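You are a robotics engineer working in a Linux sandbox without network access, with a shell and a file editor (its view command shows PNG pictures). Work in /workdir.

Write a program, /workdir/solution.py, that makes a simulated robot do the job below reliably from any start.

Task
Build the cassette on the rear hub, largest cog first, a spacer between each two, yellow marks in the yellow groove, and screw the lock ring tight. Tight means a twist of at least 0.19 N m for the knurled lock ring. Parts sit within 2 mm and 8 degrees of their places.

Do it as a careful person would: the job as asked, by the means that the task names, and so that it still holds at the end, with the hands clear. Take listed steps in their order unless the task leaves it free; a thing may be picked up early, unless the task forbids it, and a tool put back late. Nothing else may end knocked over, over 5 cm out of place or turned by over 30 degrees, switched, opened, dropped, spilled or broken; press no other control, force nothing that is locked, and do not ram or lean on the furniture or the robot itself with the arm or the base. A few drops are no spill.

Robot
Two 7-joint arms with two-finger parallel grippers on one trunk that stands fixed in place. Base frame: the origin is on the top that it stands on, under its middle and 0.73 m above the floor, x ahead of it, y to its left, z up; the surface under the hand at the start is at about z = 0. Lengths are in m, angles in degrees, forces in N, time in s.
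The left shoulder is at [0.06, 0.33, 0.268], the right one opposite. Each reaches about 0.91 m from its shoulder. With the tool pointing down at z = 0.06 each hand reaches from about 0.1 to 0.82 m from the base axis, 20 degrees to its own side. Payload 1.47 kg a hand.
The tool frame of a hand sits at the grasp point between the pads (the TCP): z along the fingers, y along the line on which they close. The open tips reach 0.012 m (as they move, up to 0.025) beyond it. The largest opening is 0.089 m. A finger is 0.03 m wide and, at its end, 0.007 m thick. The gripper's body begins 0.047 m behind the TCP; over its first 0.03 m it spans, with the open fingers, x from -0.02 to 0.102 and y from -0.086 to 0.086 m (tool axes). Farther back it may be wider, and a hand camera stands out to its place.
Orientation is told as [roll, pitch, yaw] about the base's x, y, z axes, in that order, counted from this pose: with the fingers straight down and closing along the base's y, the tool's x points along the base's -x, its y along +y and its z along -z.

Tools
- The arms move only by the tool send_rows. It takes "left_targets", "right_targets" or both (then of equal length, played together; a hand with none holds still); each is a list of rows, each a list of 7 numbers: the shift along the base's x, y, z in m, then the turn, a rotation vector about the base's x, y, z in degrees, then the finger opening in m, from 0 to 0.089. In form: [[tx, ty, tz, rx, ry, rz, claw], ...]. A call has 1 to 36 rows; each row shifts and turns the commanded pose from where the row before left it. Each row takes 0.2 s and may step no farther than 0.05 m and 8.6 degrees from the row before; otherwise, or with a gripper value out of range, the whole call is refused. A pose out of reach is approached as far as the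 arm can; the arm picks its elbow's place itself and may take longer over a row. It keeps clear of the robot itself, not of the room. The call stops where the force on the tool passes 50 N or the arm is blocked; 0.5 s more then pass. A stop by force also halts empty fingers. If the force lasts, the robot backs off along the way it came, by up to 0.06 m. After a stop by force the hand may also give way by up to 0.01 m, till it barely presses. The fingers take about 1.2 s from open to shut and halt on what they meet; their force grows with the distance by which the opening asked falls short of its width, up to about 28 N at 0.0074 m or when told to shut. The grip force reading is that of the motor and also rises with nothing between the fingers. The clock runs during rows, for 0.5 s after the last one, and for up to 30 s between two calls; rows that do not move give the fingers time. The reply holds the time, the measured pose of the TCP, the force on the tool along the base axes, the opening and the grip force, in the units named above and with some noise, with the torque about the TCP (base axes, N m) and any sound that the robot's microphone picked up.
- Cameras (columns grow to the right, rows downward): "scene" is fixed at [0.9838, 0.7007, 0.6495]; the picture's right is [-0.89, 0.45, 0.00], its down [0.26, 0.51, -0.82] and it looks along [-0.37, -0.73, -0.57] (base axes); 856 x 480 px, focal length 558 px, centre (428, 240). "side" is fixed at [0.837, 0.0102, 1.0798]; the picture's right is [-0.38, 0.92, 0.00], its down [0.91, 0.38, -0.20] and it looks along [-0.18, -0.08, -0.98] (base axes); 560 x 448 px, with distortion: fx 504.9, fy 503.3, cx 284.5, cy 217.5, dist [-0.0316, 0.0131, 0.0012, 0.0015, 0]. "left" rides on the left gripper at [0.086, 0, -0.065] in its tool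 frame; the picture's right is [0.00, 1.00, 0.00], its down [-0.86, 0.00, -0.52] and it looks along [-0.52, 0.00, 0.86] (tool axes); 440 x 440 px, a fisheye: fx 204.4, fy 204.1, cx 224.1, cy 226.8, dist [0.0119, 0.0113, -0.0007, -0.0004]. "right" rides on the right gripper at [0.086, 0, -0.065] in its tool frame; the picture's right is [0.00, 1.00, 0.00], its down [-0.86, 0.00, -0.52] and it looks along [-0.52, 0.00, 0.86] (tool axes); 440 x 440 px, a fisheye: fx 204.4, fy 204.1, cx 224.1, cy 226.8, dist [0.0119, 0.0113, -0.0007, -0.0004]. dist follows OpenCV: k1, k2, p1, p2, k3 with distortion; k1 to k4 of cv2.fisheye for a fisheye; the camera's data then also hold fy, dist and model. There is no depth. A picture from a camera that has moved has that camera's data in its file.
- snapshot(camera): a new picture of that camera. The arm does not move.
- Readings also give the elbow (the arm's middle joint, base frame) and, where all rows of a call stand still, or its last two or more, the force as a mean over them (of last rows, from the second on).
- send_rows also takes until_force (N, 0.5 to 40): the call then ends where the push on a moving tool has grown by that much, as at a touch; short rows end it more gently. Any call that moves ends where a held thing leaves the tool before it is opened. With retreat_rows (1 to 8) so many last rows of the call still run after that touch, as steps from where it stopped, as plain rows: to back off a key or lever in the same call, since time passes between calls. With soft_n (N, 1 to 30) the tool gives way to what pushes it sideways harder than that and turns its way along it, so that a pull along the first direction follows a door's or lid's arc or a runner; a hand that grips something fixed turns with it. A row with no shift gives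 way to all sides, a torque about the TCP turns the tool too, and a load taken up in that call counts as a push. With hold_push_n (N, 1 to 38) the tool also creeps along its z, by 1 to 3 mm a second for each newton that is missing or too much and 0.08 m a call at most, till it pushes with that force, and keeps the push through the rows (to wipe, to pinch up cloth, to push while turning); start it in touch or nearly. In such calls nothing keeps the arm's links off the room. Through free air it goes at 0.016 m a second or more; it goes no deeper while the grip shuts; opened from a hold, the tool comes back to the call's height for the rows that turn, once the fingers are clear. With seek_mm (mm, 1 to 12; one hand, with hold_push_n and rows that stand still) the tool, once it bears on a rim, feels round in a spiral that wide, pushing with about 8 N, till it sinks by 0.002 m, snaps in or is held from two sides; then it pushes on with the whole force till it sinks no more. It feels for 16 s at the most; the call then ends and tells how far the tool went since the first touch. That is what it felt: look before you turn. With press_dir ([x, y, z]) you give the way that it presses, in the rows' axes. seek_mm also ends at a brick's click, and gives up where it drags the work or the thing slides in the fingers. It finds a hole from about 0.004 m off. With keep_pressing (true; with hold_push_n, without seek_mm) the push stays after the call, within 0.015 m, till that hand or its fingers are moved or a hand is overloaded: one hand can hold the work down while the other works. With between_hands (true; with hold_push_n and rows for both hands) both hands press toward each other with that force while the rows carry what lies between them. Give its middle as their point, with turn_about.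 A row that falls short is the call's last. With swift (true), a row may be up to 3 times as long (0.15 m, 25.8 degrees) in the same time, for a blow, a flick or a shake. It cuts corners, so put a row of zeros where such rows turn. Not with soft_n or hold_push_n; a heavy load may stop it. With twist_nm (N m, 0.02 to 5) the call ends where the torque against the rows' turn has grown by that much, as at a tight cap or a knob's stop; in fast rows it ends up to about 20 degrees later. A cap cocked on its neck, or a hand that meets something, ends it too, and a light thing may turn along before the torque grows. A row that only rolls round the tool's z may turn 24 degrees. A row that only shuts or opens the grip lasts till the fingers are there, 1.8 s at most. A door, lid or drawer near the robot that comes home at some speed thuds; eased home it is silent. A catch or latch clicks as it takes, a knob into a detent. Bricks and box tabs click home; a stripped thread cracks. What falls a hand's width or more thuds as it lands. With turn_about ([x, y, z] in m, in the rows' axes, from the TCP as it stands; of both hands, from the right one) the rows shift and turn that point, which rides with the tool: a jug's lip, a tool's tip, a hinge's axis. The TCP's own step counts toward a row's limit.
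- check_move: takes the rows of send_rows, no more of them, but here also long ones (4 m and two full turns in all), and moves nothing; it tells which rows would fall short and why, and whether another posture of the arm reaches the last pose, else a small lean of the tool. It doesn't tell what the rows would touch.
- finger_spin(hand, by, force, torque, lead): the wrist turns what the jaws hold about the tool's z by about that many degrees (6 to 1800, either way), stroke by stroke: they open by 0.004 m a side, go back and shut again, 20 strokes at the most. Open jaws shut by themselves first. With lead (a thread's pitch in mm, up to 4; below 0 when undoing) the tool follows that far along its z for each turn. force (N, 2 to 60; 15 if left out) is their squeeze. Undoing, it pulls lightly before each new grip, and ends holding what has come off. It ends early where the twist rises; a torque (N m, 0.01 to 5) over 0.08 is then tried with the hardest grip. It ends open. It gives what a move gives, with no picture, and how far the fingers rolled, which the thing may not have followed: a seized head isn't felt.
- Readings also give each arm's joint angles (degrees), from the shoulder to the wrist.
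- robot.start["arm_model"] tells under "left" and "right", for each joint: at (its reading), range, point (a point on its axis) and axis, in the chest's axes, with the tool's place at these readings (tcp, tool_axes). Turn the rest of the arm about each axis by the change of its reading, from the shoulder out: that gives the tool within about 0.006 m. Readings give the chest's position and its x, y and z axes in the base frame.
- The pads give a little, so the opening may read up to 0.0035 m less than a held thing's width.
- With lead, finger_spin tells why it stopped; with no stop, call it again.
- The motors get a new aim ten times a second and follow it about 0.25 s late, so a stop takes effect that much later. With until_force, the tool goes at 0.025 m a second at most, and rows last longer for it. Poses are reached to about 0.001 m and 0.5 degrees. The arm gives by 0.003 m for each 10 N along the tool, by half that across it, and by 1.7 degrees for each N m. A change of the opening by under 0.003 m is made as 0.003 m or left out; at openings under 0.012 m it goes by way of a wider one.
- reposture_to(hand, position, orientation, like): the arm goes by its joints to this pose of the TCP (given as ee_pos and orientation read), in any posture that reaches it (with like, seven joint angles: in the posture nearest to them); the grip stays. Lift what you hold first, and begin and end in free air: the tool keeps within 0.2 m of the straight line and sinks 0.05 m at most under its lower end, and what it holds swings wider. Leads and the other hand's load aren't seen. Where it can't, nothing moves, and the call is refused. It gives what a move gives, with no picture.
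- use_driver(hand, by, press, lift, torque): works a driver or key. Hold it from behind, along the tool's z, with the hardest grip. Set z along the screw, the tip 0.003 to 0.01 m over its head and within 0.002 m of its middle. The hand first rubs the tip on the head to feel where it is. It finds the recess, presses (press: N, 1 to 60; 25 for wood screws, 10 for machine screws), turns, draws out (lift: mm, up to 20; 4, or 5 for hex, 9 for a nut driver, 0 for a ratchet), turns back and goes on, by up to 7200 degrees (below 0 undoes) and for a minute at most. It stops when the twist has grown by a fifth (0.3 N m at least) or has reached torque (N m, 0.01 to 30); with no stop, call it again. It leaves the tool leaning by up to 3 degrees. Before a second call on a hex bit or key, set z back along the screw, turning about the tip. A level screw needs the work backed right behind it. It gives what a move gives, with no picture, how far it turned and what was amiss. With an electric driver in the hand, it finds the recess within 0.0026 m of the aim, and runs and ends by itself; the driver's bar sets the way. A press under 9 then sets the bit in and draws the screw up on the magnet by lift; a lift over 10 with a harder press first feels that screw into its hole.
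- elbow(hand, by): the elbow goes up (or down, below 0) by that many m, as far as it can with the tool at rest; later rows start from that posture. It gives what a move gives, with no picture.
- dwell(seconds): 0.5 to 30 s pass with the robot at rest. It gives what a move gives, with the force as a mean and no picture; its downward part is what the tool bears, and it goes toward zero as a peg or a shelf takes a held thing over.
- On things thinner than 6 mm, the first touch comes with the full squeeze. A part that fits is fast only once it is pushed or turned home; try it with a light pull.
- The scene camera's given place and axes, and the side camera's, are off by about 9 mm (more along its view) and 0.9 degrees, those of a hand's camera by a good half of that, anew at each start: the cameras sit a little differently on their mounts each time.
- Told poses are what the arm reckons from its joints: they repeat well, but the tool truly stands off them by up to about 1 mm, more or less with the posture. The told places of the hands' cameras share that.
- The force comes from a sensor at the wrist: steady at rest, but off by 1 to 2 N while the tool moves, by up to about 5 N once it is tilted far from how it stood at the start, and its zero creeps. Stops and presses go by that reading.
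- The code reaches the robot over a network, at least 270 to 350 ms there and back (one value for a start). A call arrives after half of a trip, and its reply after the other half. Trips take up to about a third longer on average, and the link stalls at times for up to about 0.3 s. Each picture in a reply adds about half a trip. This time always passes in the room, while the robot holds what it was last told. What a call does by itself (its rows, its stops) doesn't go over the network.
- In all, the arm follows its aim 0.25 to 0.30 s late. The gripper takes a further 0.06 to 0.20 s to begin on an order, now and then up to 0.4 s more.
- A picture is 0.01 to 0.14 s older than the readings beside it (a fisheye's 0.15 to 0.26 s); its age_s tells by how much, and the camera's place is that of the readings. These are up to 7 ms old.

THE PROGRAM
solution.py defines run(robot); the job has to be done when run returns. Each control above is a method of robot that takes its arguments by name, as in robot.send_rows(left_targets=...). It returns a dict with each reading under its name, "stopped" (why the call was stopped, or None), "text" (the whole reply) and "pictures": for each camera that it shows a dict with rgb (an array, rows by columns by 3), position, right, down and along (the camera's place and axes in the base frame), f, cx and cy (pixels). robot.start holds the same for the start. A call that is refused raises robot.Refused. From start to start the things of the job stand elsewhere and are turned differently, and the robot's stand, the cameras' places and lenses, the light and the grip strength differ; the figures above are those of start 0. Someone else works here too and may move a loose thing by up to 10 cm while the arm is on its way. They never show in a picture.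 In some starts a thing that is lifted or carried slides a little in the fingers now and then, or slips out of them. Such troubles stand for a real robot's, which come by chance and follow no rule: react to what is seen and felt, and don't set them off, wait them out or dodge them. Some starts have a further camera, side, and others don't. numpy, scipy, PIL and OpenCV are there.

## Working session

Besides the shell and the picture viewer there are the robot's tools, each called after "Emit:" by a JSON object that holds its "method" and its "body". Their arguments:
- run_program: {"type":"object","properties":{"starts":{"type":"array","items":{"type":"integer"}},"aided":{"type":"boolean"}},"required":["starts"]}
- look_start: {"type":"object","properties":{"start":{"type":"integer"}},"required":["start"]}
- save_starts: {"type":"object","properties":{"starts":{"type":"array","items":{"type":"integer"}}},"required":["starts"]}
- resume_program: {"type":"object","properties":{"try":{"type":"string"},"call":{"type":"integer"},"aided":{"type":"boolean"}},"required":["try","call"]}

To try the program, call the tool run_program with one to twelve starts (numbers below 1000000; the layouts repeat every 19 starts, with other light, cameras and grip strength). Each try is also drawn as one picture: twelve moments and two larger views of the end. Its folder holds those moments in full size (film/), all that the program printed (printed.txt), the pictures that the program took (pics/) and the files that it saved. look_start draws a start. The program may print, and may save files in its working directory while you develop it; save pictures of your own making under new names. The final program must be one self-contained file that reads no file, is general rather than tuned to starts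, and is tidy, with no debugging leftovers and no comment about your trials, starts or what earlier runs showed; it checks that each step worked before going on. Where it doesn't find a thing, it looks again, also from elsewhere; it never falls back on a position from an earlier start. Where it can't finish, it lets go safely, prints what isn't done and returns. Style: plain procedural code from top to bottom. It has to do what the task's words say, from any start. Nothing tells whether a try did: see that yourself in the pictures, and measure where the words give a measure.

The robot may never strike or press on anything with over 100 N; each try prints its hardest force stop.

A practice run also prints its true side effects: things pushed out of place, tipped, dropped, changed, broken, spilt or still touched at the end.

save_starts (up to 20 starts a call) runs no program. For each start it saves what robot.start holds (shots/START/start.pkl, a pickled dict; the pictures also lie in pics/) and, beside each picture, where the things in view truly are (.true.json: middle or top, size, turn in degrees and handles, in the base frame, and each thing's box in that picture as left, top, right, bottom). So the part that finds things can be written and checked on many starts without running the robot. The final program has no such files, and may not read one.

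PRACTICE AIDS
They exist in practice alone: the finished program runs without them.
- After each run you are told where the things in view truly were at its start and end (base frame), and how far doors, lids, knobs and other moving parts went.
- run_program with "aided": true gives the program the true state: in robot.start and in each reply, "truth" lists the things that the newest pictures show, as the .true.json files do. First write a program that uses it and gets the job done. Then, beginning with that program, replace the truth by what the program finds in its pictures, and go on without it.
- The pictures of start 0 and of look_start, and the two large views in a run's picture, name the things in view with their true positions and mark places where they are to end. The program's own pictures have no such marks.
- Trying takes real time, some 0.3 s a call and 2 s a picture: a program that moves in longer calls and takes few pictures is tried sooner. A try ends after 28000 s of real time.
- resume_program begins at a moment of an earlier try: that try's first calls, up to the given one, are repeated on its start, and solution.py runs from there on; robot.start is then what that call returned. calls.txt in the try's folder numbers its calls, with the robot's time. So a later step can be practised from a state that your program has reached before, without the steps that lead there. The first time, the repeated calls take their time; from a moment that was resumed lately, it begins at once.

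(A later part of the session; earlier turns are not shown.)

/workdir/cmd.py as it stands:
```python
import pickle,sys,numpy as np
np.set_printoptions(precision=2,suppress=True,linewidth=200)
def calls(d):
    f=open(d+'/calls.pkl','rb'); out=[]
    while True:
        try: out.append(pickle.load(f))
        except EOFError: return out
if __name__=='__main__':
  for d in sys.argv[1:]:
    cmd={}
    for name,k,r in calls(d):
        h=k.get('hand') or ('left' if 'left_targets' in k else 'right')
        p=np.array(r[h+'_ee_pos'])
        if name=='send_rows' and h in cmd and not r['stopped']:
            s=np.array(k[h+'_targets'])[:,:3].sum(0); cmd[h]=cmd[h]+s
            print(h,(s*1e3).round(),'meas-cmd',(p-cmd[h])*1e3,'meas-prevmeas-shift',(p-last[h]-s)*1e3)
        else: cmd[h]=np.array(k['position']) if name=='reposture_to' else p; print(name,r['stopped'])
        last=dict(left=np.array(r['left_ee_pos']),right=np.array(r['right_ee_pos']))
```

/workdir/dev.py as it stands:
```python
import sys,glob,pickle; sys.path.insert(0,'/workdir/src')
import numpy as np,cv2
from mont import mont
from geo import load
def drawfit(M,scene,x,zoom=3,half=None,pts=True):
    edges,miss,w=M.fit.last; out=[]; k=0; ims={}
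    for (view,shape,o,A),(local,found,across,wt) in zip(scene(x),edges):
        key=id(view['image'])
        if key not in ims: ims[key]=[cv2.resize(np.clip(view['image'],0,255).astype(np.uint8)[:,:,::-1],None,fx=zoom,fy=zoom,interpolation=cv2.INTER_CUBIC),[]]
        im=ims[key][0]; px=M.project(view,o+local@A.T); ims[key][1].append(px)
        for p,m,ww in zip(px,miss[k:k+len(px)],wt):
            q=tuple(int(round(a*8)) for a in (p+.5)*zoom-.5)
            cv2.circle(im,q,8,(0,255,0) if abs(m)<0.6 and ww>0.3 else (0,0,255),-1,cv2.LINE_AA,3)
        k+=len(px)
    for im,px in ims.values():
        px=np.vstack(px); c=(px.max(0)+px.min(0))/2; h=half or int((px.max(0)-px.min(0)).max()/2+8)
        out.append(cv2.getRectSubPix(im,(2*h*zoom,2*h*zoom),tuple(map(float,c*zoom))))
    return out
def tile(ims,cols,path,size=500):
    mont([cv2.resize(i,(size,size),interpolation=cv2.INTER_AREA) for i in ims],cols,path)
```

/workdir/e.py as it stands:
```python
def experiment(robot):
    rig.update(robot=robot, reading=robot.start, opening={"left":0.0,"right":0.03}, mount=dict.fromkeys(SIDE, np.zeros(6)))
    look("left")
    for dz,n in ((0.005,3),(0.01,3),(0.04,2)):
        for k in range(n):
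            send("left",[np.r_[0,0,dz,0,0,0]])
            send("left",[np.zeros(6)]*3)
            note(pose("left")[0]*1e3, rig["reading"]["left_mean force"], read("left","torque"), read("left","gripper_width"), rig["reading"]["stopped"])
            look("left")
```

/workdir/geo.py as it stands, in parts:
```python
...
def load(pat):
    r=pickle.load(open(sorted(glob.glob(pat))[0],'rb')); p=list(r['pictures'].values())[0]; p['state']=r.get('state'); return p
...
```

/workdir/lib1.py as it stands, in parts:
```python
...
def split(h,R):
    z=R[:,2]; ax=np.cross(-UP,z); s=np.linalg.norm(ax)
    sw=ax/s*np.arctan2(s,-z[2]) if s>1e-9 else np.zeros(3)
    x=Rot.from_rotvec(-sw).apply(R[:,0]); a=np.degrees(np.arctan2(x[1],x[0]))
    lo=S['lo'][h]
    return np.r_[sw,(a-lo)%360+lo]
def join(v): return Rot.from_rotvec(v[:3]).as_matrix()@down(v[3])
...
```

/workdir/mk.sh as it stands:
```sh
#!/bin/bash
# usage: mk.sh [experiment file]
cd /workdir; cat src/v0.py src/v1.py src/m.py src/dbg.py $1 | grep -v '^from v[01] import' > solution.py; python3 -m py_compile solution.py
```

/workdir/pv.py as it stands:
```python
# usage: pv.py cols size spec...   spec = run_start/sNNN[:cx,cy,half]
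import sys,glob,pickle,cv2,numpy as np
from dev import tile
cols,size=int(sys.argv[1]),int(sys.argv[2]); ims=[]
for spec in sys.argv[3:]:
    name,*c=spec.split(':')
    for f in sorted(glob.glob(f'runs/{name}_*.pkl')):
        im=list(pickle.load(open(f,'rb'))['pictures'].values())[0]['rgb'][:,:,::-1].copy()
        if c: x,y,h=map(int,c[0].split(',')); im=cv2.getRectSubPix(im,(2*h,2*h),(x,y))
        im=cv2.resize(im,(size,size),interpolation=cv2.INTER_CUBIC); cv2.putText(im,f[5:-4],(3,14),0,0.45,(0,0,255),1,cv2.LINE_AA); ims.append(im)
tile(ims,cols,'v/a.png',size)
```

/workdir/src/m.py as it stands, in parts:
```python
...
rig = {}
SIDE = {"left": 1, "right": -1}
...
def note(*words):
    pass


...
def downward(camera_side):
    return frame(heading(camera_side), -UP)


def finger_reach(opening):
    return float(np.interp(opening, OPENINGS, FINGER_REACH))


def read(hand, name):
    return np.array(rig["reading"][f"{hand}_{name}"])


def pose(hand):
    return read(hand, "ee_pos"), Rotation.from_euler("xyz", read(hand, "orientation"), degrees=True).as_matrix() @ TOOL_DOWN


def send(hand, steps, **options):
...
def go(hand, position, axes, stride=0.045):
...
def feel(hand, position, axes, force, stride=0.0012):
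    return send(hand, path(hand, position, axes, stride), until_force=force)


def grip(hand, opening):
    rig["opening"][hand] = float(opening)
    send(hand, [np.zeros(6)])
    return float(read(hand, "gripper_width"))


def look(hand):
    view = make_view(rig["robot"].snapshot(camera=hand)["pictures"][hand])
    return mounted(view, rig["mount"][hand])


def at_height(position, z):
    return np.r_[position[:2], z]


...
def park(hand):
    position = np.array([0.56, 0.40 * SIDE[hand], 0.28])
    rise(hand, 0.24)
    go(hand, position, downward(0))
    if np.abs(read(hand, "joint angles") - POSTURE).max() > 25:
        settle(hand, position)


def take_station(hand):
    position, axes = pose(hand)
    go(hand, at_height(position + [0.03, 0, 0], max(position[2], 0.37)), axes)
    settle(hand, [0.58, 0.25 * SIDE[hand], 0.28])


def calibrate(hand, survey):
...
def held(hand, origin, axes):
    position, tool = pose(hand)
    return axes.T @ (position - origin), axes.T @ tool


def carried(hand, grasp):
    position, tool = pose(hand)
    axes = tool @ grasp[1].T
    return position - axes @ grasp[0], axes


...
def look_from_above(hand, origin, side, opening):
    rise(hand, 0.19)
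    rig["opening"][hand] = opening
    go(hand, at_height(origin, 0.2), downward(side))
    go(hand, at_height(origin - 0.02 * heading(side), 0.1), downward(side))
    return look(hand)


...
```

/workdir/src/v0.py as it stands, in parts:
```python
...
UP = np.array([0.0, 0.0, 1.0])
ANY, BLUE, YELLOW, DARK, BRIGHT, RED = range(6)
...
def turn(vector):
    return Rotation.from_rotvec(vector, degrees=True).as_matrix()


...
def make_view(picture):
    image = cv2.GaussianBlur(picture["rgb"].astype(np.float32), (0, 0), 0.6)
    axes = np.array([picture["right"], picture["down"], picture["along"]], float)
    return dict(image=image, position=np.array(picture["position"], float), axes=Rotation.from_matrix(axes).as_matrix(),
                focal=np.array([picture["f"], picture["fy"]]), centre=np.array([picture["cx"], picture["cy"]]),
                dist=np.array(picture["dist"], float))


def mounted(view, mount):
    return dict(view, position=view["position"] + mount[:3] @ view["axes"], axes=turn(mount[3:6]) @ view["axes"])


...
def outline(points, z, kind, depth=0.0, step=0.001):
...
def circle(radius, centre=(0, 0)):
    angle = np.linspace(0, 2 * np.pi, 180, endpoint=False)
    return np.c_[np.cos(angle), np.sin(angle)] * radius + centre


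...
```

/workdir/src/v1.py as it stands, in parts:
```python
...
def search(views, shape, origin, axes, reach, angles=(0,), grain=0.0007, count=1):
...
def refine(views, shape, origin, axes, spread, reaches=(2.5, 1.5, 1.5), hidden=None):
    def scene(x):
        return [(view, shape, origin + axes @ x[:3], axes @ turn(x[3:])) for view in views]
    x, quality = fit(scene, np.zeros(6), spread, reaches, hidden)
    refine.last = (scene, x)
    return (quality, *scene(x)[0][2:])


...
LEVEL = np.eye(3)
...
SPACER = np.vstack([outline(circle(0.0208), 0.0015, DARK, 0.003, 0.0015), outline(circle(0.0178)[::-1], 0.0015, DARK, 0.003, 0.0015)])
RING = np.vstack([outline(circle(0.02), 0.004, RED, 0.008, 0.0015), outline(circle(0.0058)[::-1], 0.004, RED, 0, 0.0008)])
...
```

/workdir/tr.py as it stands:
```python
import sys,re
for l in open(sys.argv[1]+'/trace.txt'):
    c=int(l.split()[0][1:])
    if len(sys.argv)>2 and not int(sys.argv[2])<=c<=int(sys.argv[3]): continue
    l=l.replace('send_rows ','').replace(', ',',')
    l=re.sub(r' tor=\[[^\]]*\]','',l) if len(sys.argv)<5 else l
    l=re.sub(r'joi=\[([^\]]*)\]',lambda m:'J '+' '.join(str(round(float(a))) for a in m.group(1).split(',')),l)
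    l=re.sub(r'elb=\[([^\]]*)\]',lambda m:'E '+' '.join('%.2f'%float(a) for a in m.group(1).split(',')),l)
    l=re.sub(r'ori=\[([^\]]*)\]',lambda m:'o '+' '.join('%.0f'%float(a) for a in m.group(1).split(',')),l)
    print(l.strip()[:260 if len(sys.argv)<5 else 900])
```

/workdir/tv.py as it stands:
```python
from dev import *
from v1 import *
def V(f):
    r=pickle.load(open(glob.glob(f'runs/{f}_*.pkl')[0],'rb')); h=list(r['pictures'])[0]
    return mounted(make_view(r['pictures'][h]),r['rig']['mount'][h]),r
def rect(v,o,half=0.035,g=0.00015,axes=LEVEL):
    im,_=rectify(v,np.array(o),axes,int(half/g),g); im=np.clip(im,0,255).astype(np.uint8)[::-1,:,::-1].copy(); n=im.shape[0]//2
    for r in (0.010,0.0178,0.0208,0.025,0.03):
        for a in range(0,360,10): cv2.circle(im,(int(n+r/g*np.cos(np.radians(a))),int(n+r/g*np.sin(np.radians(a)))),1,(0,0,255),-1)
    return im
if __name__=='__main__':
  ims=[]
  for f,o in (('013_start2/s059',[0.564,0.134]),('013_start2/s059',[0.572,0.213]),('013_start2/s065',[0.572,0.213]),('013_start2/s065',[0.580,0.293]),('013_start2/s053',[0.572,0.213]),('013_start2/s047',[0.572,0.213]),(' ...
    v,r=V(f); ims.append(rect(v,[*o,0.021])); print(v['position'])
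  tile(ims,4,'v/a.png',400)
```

View /workdir/v/a.png

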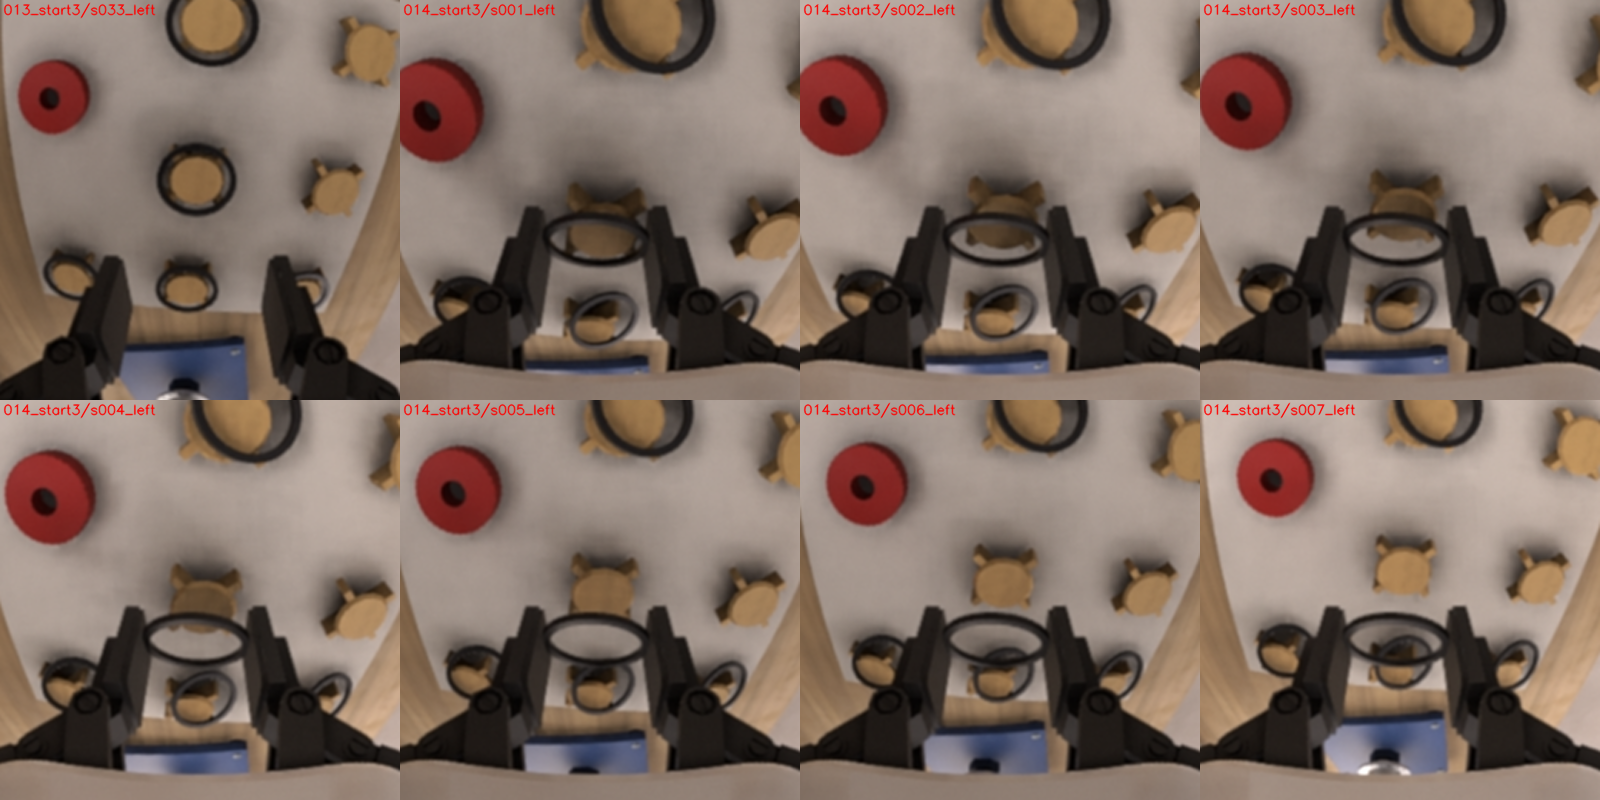

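```bash
cd /workdir && cat > t.py <<'E'
from tv import *
np.set_printoptions(precision=1,suppress=True)
POST=outline(circle(0.0142),0.0,YELLOW,0,0.001)
m=pickle.load(open('runs/013_start3/s033_left.pkl','rb'))['rig']['mount']['left']
for f in ('013_start3/s019','013_start3/s026','013_start3/s033','014_start3/s001','014_start3/s007','014_start3/s008','014_start3/s009'):
    r=pickle.load(open(glob.glob(f'runs/{f}_*.pkl')[0],'rb')); v=mounted(make_view(r['pictures']['left']),m)
    s,o,A=search([v],RING,np.array([0.51,0.30,0.010]),LEVEL,0.03)[0]; q,o,A=refine([v],RING,o,A,[0.002,0.002,1e-5,.001,.001,.001]); out=[round(s,2),o[:2]*1e3]
    for p in ([0.674,0.322],[0.667,0.242],[0.587,0.25]):
        s,o,A=search([v],POST,np.r_[p,0.024],LEVEL,0.02)[0]; q,o,A=refine([v],POST,o,A,[0.002,0.002,1e-5,.001,.001,.001]); out+=['|',round(s,2),o[:2]*1e3]
    print(f,*out)
E
python3 t.py; python3 tr.py runs/013_start3 178 183 full; cat runs/013_start3/calls.txt | sed -n '178,185p'
```

```text
013_start3/s019 0.7 [507.  294.4] | 0.72 [674.7 321.4] | 0.62 [666.8 242.4] | 0.6 [588.4 250.2]
013_start3/s026 0.71 [507.  296.4] | 0.73 [674.6 320.3] | 0.73 [666.6 241.2] | 0.68 [588.2 249.6]
013_start3/s033 0.83 [509.1 296. ] | 0.64 [673.9 320.7] | 0.57 [666.1 242.4] | 0.7 [587.5 248.9]
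014_start3/s001 0.82 [522.2 299.5] | 0.64 [675.5 321.4] | 0.52 [667.5 244.2] | 0.32 [590.4 251.6]
014_start3/s007 0.88 [523.7 300.2] | 0.68 [676.2 321.2] | 0.6 [668.1 243.5] | 0.65 [590.1 251.8]
014_start3/s008 0.87 [524.1 300.7] | 0.64 [676.7 321.3] | 0.58 [668.3 243.2] | 0.62 [590.1 251.3]
014_start3/s009 0.87 [524.4 301.2] | 0.64 [677.  321.5] | 0.59 [668.5 243. ] | 0.61 [590.  251.3]
c178 left n=11 t=385.2 ee_=[0.5884,0.2499,0.1994] o -0 0 -90 for=[-0.4,-0.3,0.3] tor=[0.04,-0.04,0.01] gri=0.0559 fin=0.1 J -20 16 32 104 -9 62 106 E 0.19 0.35 0.54
c179 left n=3 t=386.8 ee_=[0.5872,0.2298,0.0998] o 0 0 -90 for=[-0.5,0.0,0.0] tor=[0.01,-0.07,0.01] gri=0.0559 fin=0.0 J -17 24 30 111 -16 49 112 E 0.22 0.35 0.52
c181 left n=2 t=388.6 ee_=[0.5879,0.249,0.0557] o -0 -0 -90 for=[-0.3,-0.3,0.3] tor=[0.04,-0.02,0.01] gri=0.0559 fin=0.1 J -17 29 28 112 -19 43 111 E 0.24 0.36 0.50
c182 left n=5 t=390.5 ee_=[0.5869,0.2488,0.0433] o -0 0 -90 for=[-0.4,-0.1,0.1] tor=[0.02,-0.04,0.01] gri=0.0559 fin=0.0 J -16 30 27 113 -20 42 112 E 0.25 0.36 0.50
c183 left n=1 t=392.8 ee_=[0.5869,0.2489,0.0436] o 0 0 -90 for=[0.1,-0.3,0.1] tor=[0.03,0.0,0.01] gri=0.041 fin=26.5 J -16 30 27 113 -20 42 112 E 0.25 0.36 0.50
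178 385.2 s send_rows
179 386.8 s send_rows
180 387.1 s snapshot
181 388.6 s send_rows
182 390.5 s send_rows
183 392.8 s send_rows
184 394.3 s send_rows
185 395.8 s send_rows
```

```bash
cd /workdir && python3 - <<'E'
import pickle
from cmd import calls
c=[x for x in calls('runs/013_start3') if 388<x[2]['clock']<393]
ks=[x[1] for x in c]
open('e.py','w').write(f'''
def experiment(robot):
    rig.update(robot=robot, reading=robot.start, opening={{"left":0.056,"right":0.03}}, mount=dict.fromkeys(SIDE, np.zeros(6)))
    for k in {ks!r}:
        rig["reading"]=robot.send_rows(**k)
        note(pose("left")[0]*1e3, read("left","force"), read("left","gripper_width"), rig["reading"]["stopped"], [(t["name"][-6:], t.get("middle")) for t in rig["reading"].get("truth",[]) if "spacer" in t["name"]][:2])
        look("left")
''')
E
./mk.sh e.py; wc -c e.py
```

```text
1582 e.py
```

Emit:
{"method": "resume_program", "body": {"try": "013_start3", "call": 180, "aided": true}}

```text
start 3: the program ran to its end; ended at 395 s after 6 calls; force stops 0; side effects: cs ring board is still touched; cs spacer4 is still touched; picture: runs/015_start3/film.png
truly, at the start (base frame, m): rear hub middle [0.569, 0.019, 0.068], turned 97.0 degrees; twenty eight tooth cog middle [0.474, -0.279, 0.067], turned -90.0 degrees; twenty four tooth cog middle [0.526, -0.279, 0.059], turned -90.0 degrees; twenty one tooth cog middle [0.682, -0.28, 0.053], turned -90.0 degrees; eighteen tooth cog middle [0.578, -0.28, 0.047], turned -90.0 degrees; sixteen tooth cog middle [0.63, -0.28, 0.043], turned -90.0 degrees; fourteen tooth cog middle [0.487, -0.149, 0.022], turned 125.0 degrees; thirteen tooth cog middle [0.671, -0.15, 0.022], turned 40.0 degrees; twelve tooth cog middle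 [0.579, -0.15, 0.022], turned 160.0 degrees; cassette spacer middle [0.659, 0.163, 0.023], turned 84.0 degrees; cassette spacer middle [0.667, 0.242, 0.023], turned 84.0 degrees; cassette spacer middle [0.674, 0.322, 0.023], turned 84.0 degrees; cassette spacer middle [0.579, 0.17, 0.023], turned 84.0 degrees; cassette spacer middle [0.587, 0.25, 0.023], turned 84.0 degrees; cassette spacer middle [0.595, 0.33, 0.023], turned 84.0 degrees; cassette spacer middle [0.499, 0.178, 0.023], turned 84.0 degrees
truly, at the end (base frame, m): rear hub middle [0.569, 0.019, 0.068], turned 97.0 degrees; twenty eight tooth cog middle [0.569, 0.019, 0.093], turned 97.0 degrees; twenty four tooth cog middle [0.569, 0.019, 0.098], turned 99.0 degrees; twenty one tooth cog middle [0.569, 0.02, 0.103], turned 97.0 degrees; eighteen tooth cog middle [0.577, -0.28, 0.047], turned -90.0 degrees; sixteen tooth cog middle [0.629, -0.28, 0.043], turned -90.0 degrees; fourteen tooth cog middle [0.486, -0.149, 0.022], turned 125.0 degrees; thirteen tooth cog middle [0.67, -0.15, 0.022], turned 40.0 degrees; twelve tooth cog middle [0.578, -0.15, 0.022], turned 160.0 degrees; cassette spacer middle [0.659, 0.163, 0.023], turned 84.0 degrees; cassette spacer middle [0.569, 0.019, 0.1], turned -92.0 degrees; cassette spacer middle [0.569, 0.019, 0.095], turned -91.0 degrees; cassette spacer middle [0.579, 0.17, 0.023], turned 84.0 degrees; cassette spacer middle [0.586, 0.25, 0.023], turned 84.0 degrees; cassette spacer middle [0.595, 0.33, 0.023], turned 84.0 degrees; cassette spacer middle [0.499, 0.178, 0.023], turned 84.0 degrees
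```

```bash
cd /workdir; cat runs/015_start3/log.txt | cut -c1-250; python3 pv.py 3 450 015_start3/s00[1-3]:220,250,110
```

```text
[389s c1 p0] [587.8 249.   55.5] [-0.3 -0.3  0.3] 0.0559 None [('spacer', None), ('spacer', None)]
[391s c3 p1] [586.1 248.8  43.8] [-0.3 -0.3  0.1] 0.0559 None [('spacer', None), ('spacer', None)]
[394s c5 p2] [586.3 249.   44.3] [-0.3 -0.1  0.5] 0.0414 None [('spacer', None), ('spacer', None)]
[394s c6 p3] real 12.01
```

View /workdir/v/a.png

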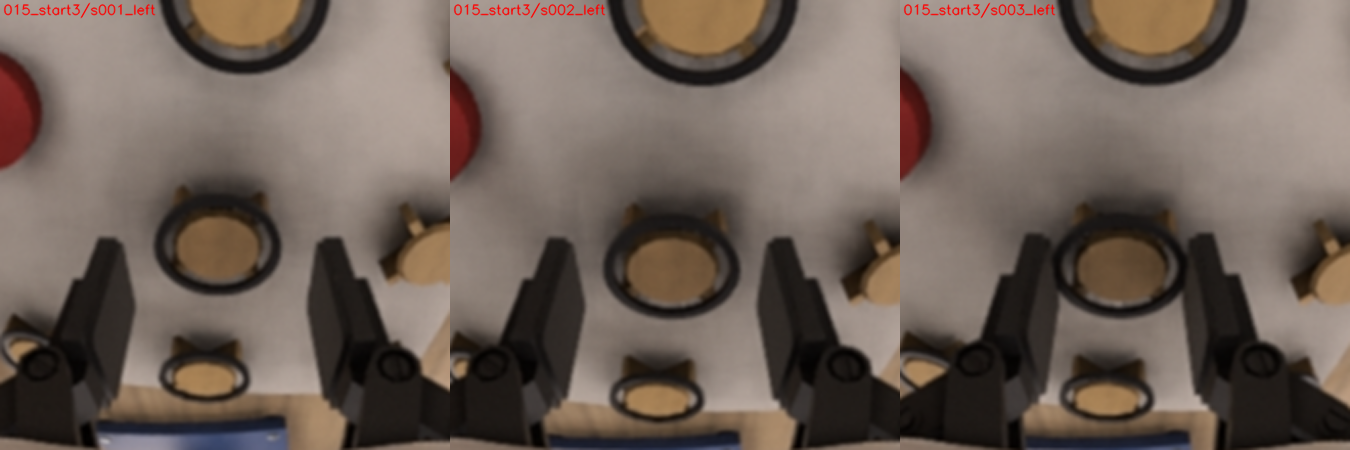

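```bash
cd /workdir && python3 tr.py runs/013_start5 42 45 | cut -c1-330; python3 tr.py runs/013_start7 76 79| cut -c1-330; python3 - <<'E'
from cmd import calls
for s in (5,7):
    r=calls(f'runs/013_start{s}')[-1][2]; print([l for l in r['text'].split('\n') if not l.startswith(('left','right','chest'))], [k for k in r if not k.startswith(('left','right','chest'))])
import re,glob,numpy as np
np.set_printoptions(precision=2,suppress=True,linewidth=200)
num=lambda l:[float(x) for x in re.findall(r'-?\d+\.?\d*(?:e-?\d+)?',l.split('] ',1)[1])]
for s in range(12):
    L=open(f'runs/013_start{s}/log.txt').read().split('\n')
    sh=np.array([num(l) for l in L if '] shown' in l]); ov=np.array([num(l) for l in L if '] over' in l]); ih=np.array([num(l) for l in L if '] in hand' in l and num(l)[0]>0.4])
    en=[int(num(l)[0]) for l in L if '] entered' in l]
    print(s,'entered',''.join(map(str,en)),'| shown max',np.abs(sh[:,[2,3,7]]).max(0) if len(sh) else '','over',np.abs(ov[:,2:]).max(0) if len(ov) else '','hand',np.abs(ih[:,2:]).max(0) if len(ih) else '')
import json,pickle
for s in range(19):
    f=glob.glob(f'shots/{s}/pics/*scene*.true.json')+glob.glob(f'shots/{s}/*scene*.true.json')
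    T=json.load(open(f[0])); T=T if isinstance(T,list) else T.get('things',T)
    d=lambda t,y:round(float(np.hypot(t['middle'][0]-0.06,t['middle'][1]-y)),2)
    try: print(s,[(t['name'][:6],d(t,.33),d(t,-.33)) for t in T if t['name'][:6] in('rear h','fourte','thirte','twelve')],max(d(t,.33) for t in T if 'spacer' in t['name']),max(d(t,-.33) for t in T if 'tooth' in t['name']))
    except Exception as e: print(T[0]); break
E
```

```text
c42 right n=11 t=84.9 ee_=[0.4727,-0.2653,0.126] o -0 -10 -82 for=[0.7,0.2,0.6] gri=0.0221 fin=0.1 J -83 3 96 136 -19 48 -71 E 0.11 -0.34 0.56
c43 right n=1 t=86.6 ee_=[0.4727,-0.2652,0.126] o -0 -10 -82 for=[0.7,0.2,0.5] gri=0.0016 fin=24.3 J -83 3 96 136 -19 48 -71 E 0.11 -0.34 0.56
c44 right n=4 t=88.3 ee_=[0.4731,-0.2636,0.156] o 0 -10 -82 for=[0.2,-0.2,0.5] gri=0.0026 fin=0.6 J -90 13 106 133 -28 56 -65 E 0.11 -0.38 0.56
c45 right n=3 t=89.8 ee_=[0.4733,-0.2644,0.2885] o 0 -10 -82 for=[0.6,-0.1,0.5] gri=0.0 fin=21.5 J -98 24 122 118 -30 80 -64 E 0.09 -0.43 0.55 stopped in row 3 (right hand): the held thing left the tool; the commanded pose is now the measured one
c76 left n=1 t=152.7 ee_=[0.5556,0.2011,0.0446] o 0 -0 -90 for=[0.2,0.3,0.4] gri=0.0416 fin=27.8 J -4 25 19 118 -12 38 113 E 0.23 0.32 0.51
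c77 left n=3 t=154.2 ee_=[0.5555,0.2007,0.0585] o -0 0 -90 for=[0.3,0.2,-0.3] gri=0.0416 fin=27.7 J -4 23 19 118 -11 40 113 E 0.22 0.32 0.52
c78 left n=3 t=155.8 ee_=[0.5562,0.2011,0.1897] o -0 0 -90 for=[0.2,0.1,0.3] gri=0.0416 fin=27.0 J -5 11 21 111 -4 59 108 E 0.17 0.32 0.55
c79 left n=21 t=160.8 ee_=[0.416,0.0715,0.1795] o 0 0 95 for=[0.3,0.3,0.5] gri=0.0248 fin=1.5 J 3 -3 33 128 2 54 -50 E 0.09 0.30 0.56 heard: thud | stopped in row 21 (left hand): the held thing left the tool; the commanded pose is now the measured one
['clock: 89.8', 'stopped in row 3 (right hand): the held thing left the tool; the commanded pose is now the measured one'] ['stopped', 'text', 'clock', 'stopped in row 3 (right hand)']
['clock: 160.8', 'heard: thud', 'stopped in row 21 (left hand): the held thing left the tool; the commanded pose is now the measured one'] ['stopped', 'text', 'clock', 'heard', 'stopped in row 21 (left hand)']
0 entered 000000000001234567001234567 | shown max [1.13 2.07 1.04] over [2.2  0.66 0.97 0.69 0.27 0.25] hand [1.92 0.83 0.34 0.22 0.6  0.  ]
1 entered  | shown max  over  hand 
2 entered 000000000000000 | shown max [2.67 0.95 0.34] over [0.92 1.82 3.49 0.31 0.23 0.28] hand [2.51 1.3  0.61 1.45 1.29 0.17]
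3 entered 000000101234567 | shown max [3.65 1.74 0.75] over [0.95 0.88 0.67 0.63 0.21 0.3 ] hand [0.29 0.64 0.12 0.26 1.07 0.  ]
4 entered  | shown max  over  hand 
5 entered  | shown max  over  hand 
6 entered 0000000100000 | shown max [2.1  1.99 0.69] over [1.15 1.73 3.2  0.79 0.31 0.82] hand [2.32 0.97 0.18 0.25 0.76 0.03]
7 entered 0 | shown max [10.33  0.8   1.9 ] over [0.43 1.63 0.35 0.38 0.05 0.02] hand 
8 entered 0000000000 | shown max [1.41 1.66 0.47] over [2.28 0.87 1.17 0.81 0.27 0.56] hand [1.81 1.79 0.24 0.3  0.59 0.  ]
9 entered 0000 | shown max [14.63  4.21  0.16] over [0.69 1.08 0.85 0.25 0.32 0.03] hand [0.36 1.24 0.32 0.35 0.38 0.  ]
10 entered 0001234567 | shown max [1.65 2.24 3.26] over [1.34 1.39 0.92 0.63 0.41 0.31] hand [4.73 1.01 0.24 0.01 4.18 0.02]
11 entered 000000000000000 | shown max [1.75 0.77 0.83] over [1.69 2.05 1.22 0.29 0.11 0.23] hand [0.98 1.15 1.22 0.37 2.15 0.57]
{'name': 'rear hub', 'centre': [0.543, 0.049, 0.068], 'size': [0.13, 0.13, 0.136], 'yaw': 93.0, 'tilt': 0, 'foot_top_z': [0.0, 0.136], 'box': [427, 216, 525, 311]}
```

```bash
cd /workdir && grep -h -E "shown|taken|over|rack again" runs/013_start7/log.txt runs/013_start9/log.txt | cut -c1-120; python3 tr.py runs/013_start7 43 48 | cut -c1-150;  python3 - <<'E'
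import re,glob,numpy as np,json
for s in range(19):
    f=glob.glob(f'shots/{s}/pics/*scene*.true.json')+glob.glob(f'shots/{s}/*scene*.true.json')
    T=json.load(open(f[0])); T=T if isinstance(T,list) else T.get('things',T)
    d=lambda t,y:int(1000*np.hypot(t['centre'][0]-0.06,t['centre'][1]-y))
    print(s,*['%s %d/%d'%(t['name'][:4],d(t,.33),d(t,-.33)) for t in T if t['name'][:6] in('rear h','fourte','thirte','twelve')],'sp',max(d(t,.33) for t in T if 'spacer' in t['name']),'cog',max(d(t,-.33) for t in T if 'tooth' in t['name']))
E
```

```text
[67s c36 p15] rack again 0.32 [0.05 1.   1.  ]
[89s c47 p16] shown 0.518 0.573 [-10.33   0.8    0.11] [ 0.08 -0.03 -1.9 ]
[99s c51 p16] taken 0.0016 [-1.1  0.9  1.9] [ 1.3  0.6 -1.3]
[113s c58 p17] over 0.672 0.736 [-0.43 -1.63 -0.35] [0.38 0.05 0.02]
    hub, grasp = bring_over_hub("left", SPACER, grasp, -85, (0,))
  File "solution.py", line 588, in bring_over_hub
[71s c36 p15] rack again 0.371 [ 0.  0. -1.]
[94s c47 p16] shown 0.678 0.85 [ 0.3  -0.88  0.16] [ 0.   -0.15 -0.15]
[106s c51 p16] taken 0.0016 [-1.   0.1 -0.3] [ 0.4 -0.3 -1.7]
[122s c58 p17] over 0.686 0.84 [ 0.69 -0.53 -0.13] [ 0.25 -0.32  0.02]
[190s c89 p22] rack again 0.295 [-0.05 -0.59 -1.28]
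[217s c101 p23] shown 0.416 0.805 [-14.63   4.21  -0.31] [-0.06  0.13 -0.16]
[227s c105 p23] taken 0.002 [ 0.  -0.2 -0.1] [-0.7 -0.7 -1.1]
[243s c112 p24] over 0.638 0.735 [0.29 1.08 0.85] [ 0.   -0.19 -0.03]
[306s c142 p29] rack again 0.301 [-0.13 -1.97 -4.01]
    go("right", meeting["right"] + shown @ grasp[1].T @ grasp[0], shown)
c43 right n=1 t=82.8 ee_=[0.3844,-0.2998,0.1273] o 0 -2 -93 for=[0.0,0.2,0.0] gri=0.0016 fin=24.5 J -29 -23 36 154 16 47 -94 E 0.01 -0.27 0.55
c44 right n=4 t=84.5 ee_=[0.3846,-0.2995,0.1584] o -0 -2 -93 for=[-0.5,-0.2,-1.0] gri=0.0016 fin=24.6 J -28 -27 34 150 16 54 -94 E -0.01 -0.26 0.55
c45 right n=3 t=85.9 ee_=[0.3842,-0.2992,0.2895] o -0 -2 -93 for=[0.2,0.4,-0.9] gri=0.0016 fin=24.9 J -29 -34 28 134 14 78 -96 E -0.04 -0.25 0.54
c46 right n=11 t=89.0 ee_=[0.4249,-0.0172,0.2813] o 0 -0 -175 for=[0.6,0.1,-1.1] gri=0.0016 fin=24.0 J -60 -33 83 105 33 81 11 E 0.03 -0.17 0.52
c48 right n=13 t=93.0 ee_=[0.4246,-0.0325,0.2894] o 0 -13 95 for=[0.2,0.4,-1.6] gri=0.0016 fin=24.9 J -62 -45 70 112 55 90 84 E 0.01 -0.14 0.49
0 rear 558/613 four 635/414 thir 757/591 twel 693/502 sp 590 cog 591
1 rear 557/700 four 571/456 thir 673/634 twel 618/544 sp 630 cog 634
2 rear 633/588 four 665/452 thir 798/628 twel 729/539 sp 617 cog 628
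3 rear 596/617 four 641/463 thir 776/636 twel 706/549 sp 621 cog 636
4 rear 606/679 four 630/487 thir 760/661 twel 692/573 sp 649 cog 661
5 rear 572/658 four 626/447 thir 740/626 twel 679/537 sp 599 cog 626
6 rear 520/612 four 588/444 thir 728/608 twel 655/525 sp 566 cog 608
7 rear 501/481 four 607/378 thir 733/547 twel 666/461 sp 533 cog 547
8 rear 596/666 four 619/471 thir 758/640 twel 686/554 sp 608 cog 640
9 rear 591/678 four 615/510 thir 767/673 twel 689/589 sp 629 cog 673
10 rear 542/647 four 608/515 thir 755/681 twel 679/597 sp 629 cog 681
11 rear 609/595 four 654/459 thir 787/634 twel 717/546 sp 617 cog 634
12 rear 527/488 four 620/372 thir 745/544 twel 679/457 sp 529 cog 544
13 rear 580/608 four 646/477 thir 793/645 twel 717/559 sp 645 cog 645
14 rear 581/678 four 619/492 thir 769/656 twel 692/572 sp 620 cog 656
15 rear 565/652 four 606/464 thir 729/639 twel 664/551 sp 611 cog 639
16 rear 609/578 four 678/462 thir 817/637 twel 746/549 sp 623 cog 637
17 rear 589/675 four 603/517 thir 766/668 twel 683/590 sp 616 cog 668
18 rear 573/590 four 637/445 thir 756/624 twel 693/533 sp 626 cog 624
```

```bash
cd /workdir && cat > e.py <<'E'
def in_hand(hand, view, shape, grasp):
    origin, axes = carried(hand, grasp); tool = pose(hand)[1]
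    score, seen, sa = max((search([view], shape, origin + dz * tool[:, 2], turn(t * tool[:, 1]) @ axes, 0.008)[0] for t in range(-40, 41, 10) for dz in (0, 0.006, 0.012)), key=lambda f: f[0])
    q, seen, sa = refine([view], shape, seen, sa, [0.002, 0.002, 0.003, 4, 4, 0.001])
    return score, q, tool.T @ (seen - origin) * 1e3, tool.T @ Rotation.from_matrix(sa @ axes.T).as_rotvec(degrees=True), held(hand, seen, sa)

def experiment(robot):
    rig.update(robot=robot, reading=robot.start, opening=dict.fromkeys(SIDE, 0.089), mount=dict.fromkeys(SIDE, np.zeros(6)), hub={}, groove={}, places={})
    take_station("right"); park("right")
    take_station("left"); survey=look("left")
    calibrate("left", survey)
    survey=mounted(survey, rig["mount"]["left"])
    spots=[o for _, o, _ in search([survey], SPACER, np.array([0.55, 0.28, 0.0225]), LEVEL, 0.25, grain=0.0015, count=7)]
    for k in range(21):
        view = look_from_above("left", spots[k%7], 90, 0.056)
        score, origin, axes = search([view], SPACER, spots[k%7], LEVEL, 0.02)[0]
        quality, origin, axes = refine([view], SPACER, origin, axes, [0.002, 0.002, 0.0005, 0.1, 0.1, 0.001])
        if quality<0.6: note("gone",k,score,quality); continue
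        tips=(0.009,0.0175,0.0175)[k%3]; tool=downward(90); position=at_height(origin,tips+finger_reach(0.042))
        go("left",at_height(position,0.058),tool); feel("left",position,tool,6,0.003)
        if k%3==2: grip("left",0.045); w=grip("left",0.036)
        else: w=grip("left",0)
        grasp=held("left",origin,LEVEL); t0=rig["reading"]["clock"]; f0=read("left","force")
        try:
            for j,(p,st) in enumerate(((position+0.025*UP,0.005),(at_height(position,0.18),0.045),(at_height(position+[-0.1,0.1,0],0.18),0.02),(at_height(position,0.18),0.02),(at_height(position,0.08),0.045))):
                go("left",p,tool,st)
                if j in (0,2,4):
                    s,q,d,r,g=in_hand("left",look("left"),SPACER,grasp)
                    note("pick",k,k%3,j,rig["reading"]["clock"]-t0,w,f0,s,q,d,r)
                    if q>0.4: grasp=g
            position=pose("left")[0]+origin-carried("left",grasp)[0]
            go("left",position+0.008*UP,tool); feel("left",position,tool,4,0.002)
            rig["opening"]["left"]=0.056; send("left",[np.zeros(6)])
        except RuntimeError as e:
            note("DROP",k,k%3,j,rig["reading"]["clock"]-t0,pose("left")[0],str(e)[:90])
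E
./mk.sh e.py
```

```text
(no output)
```

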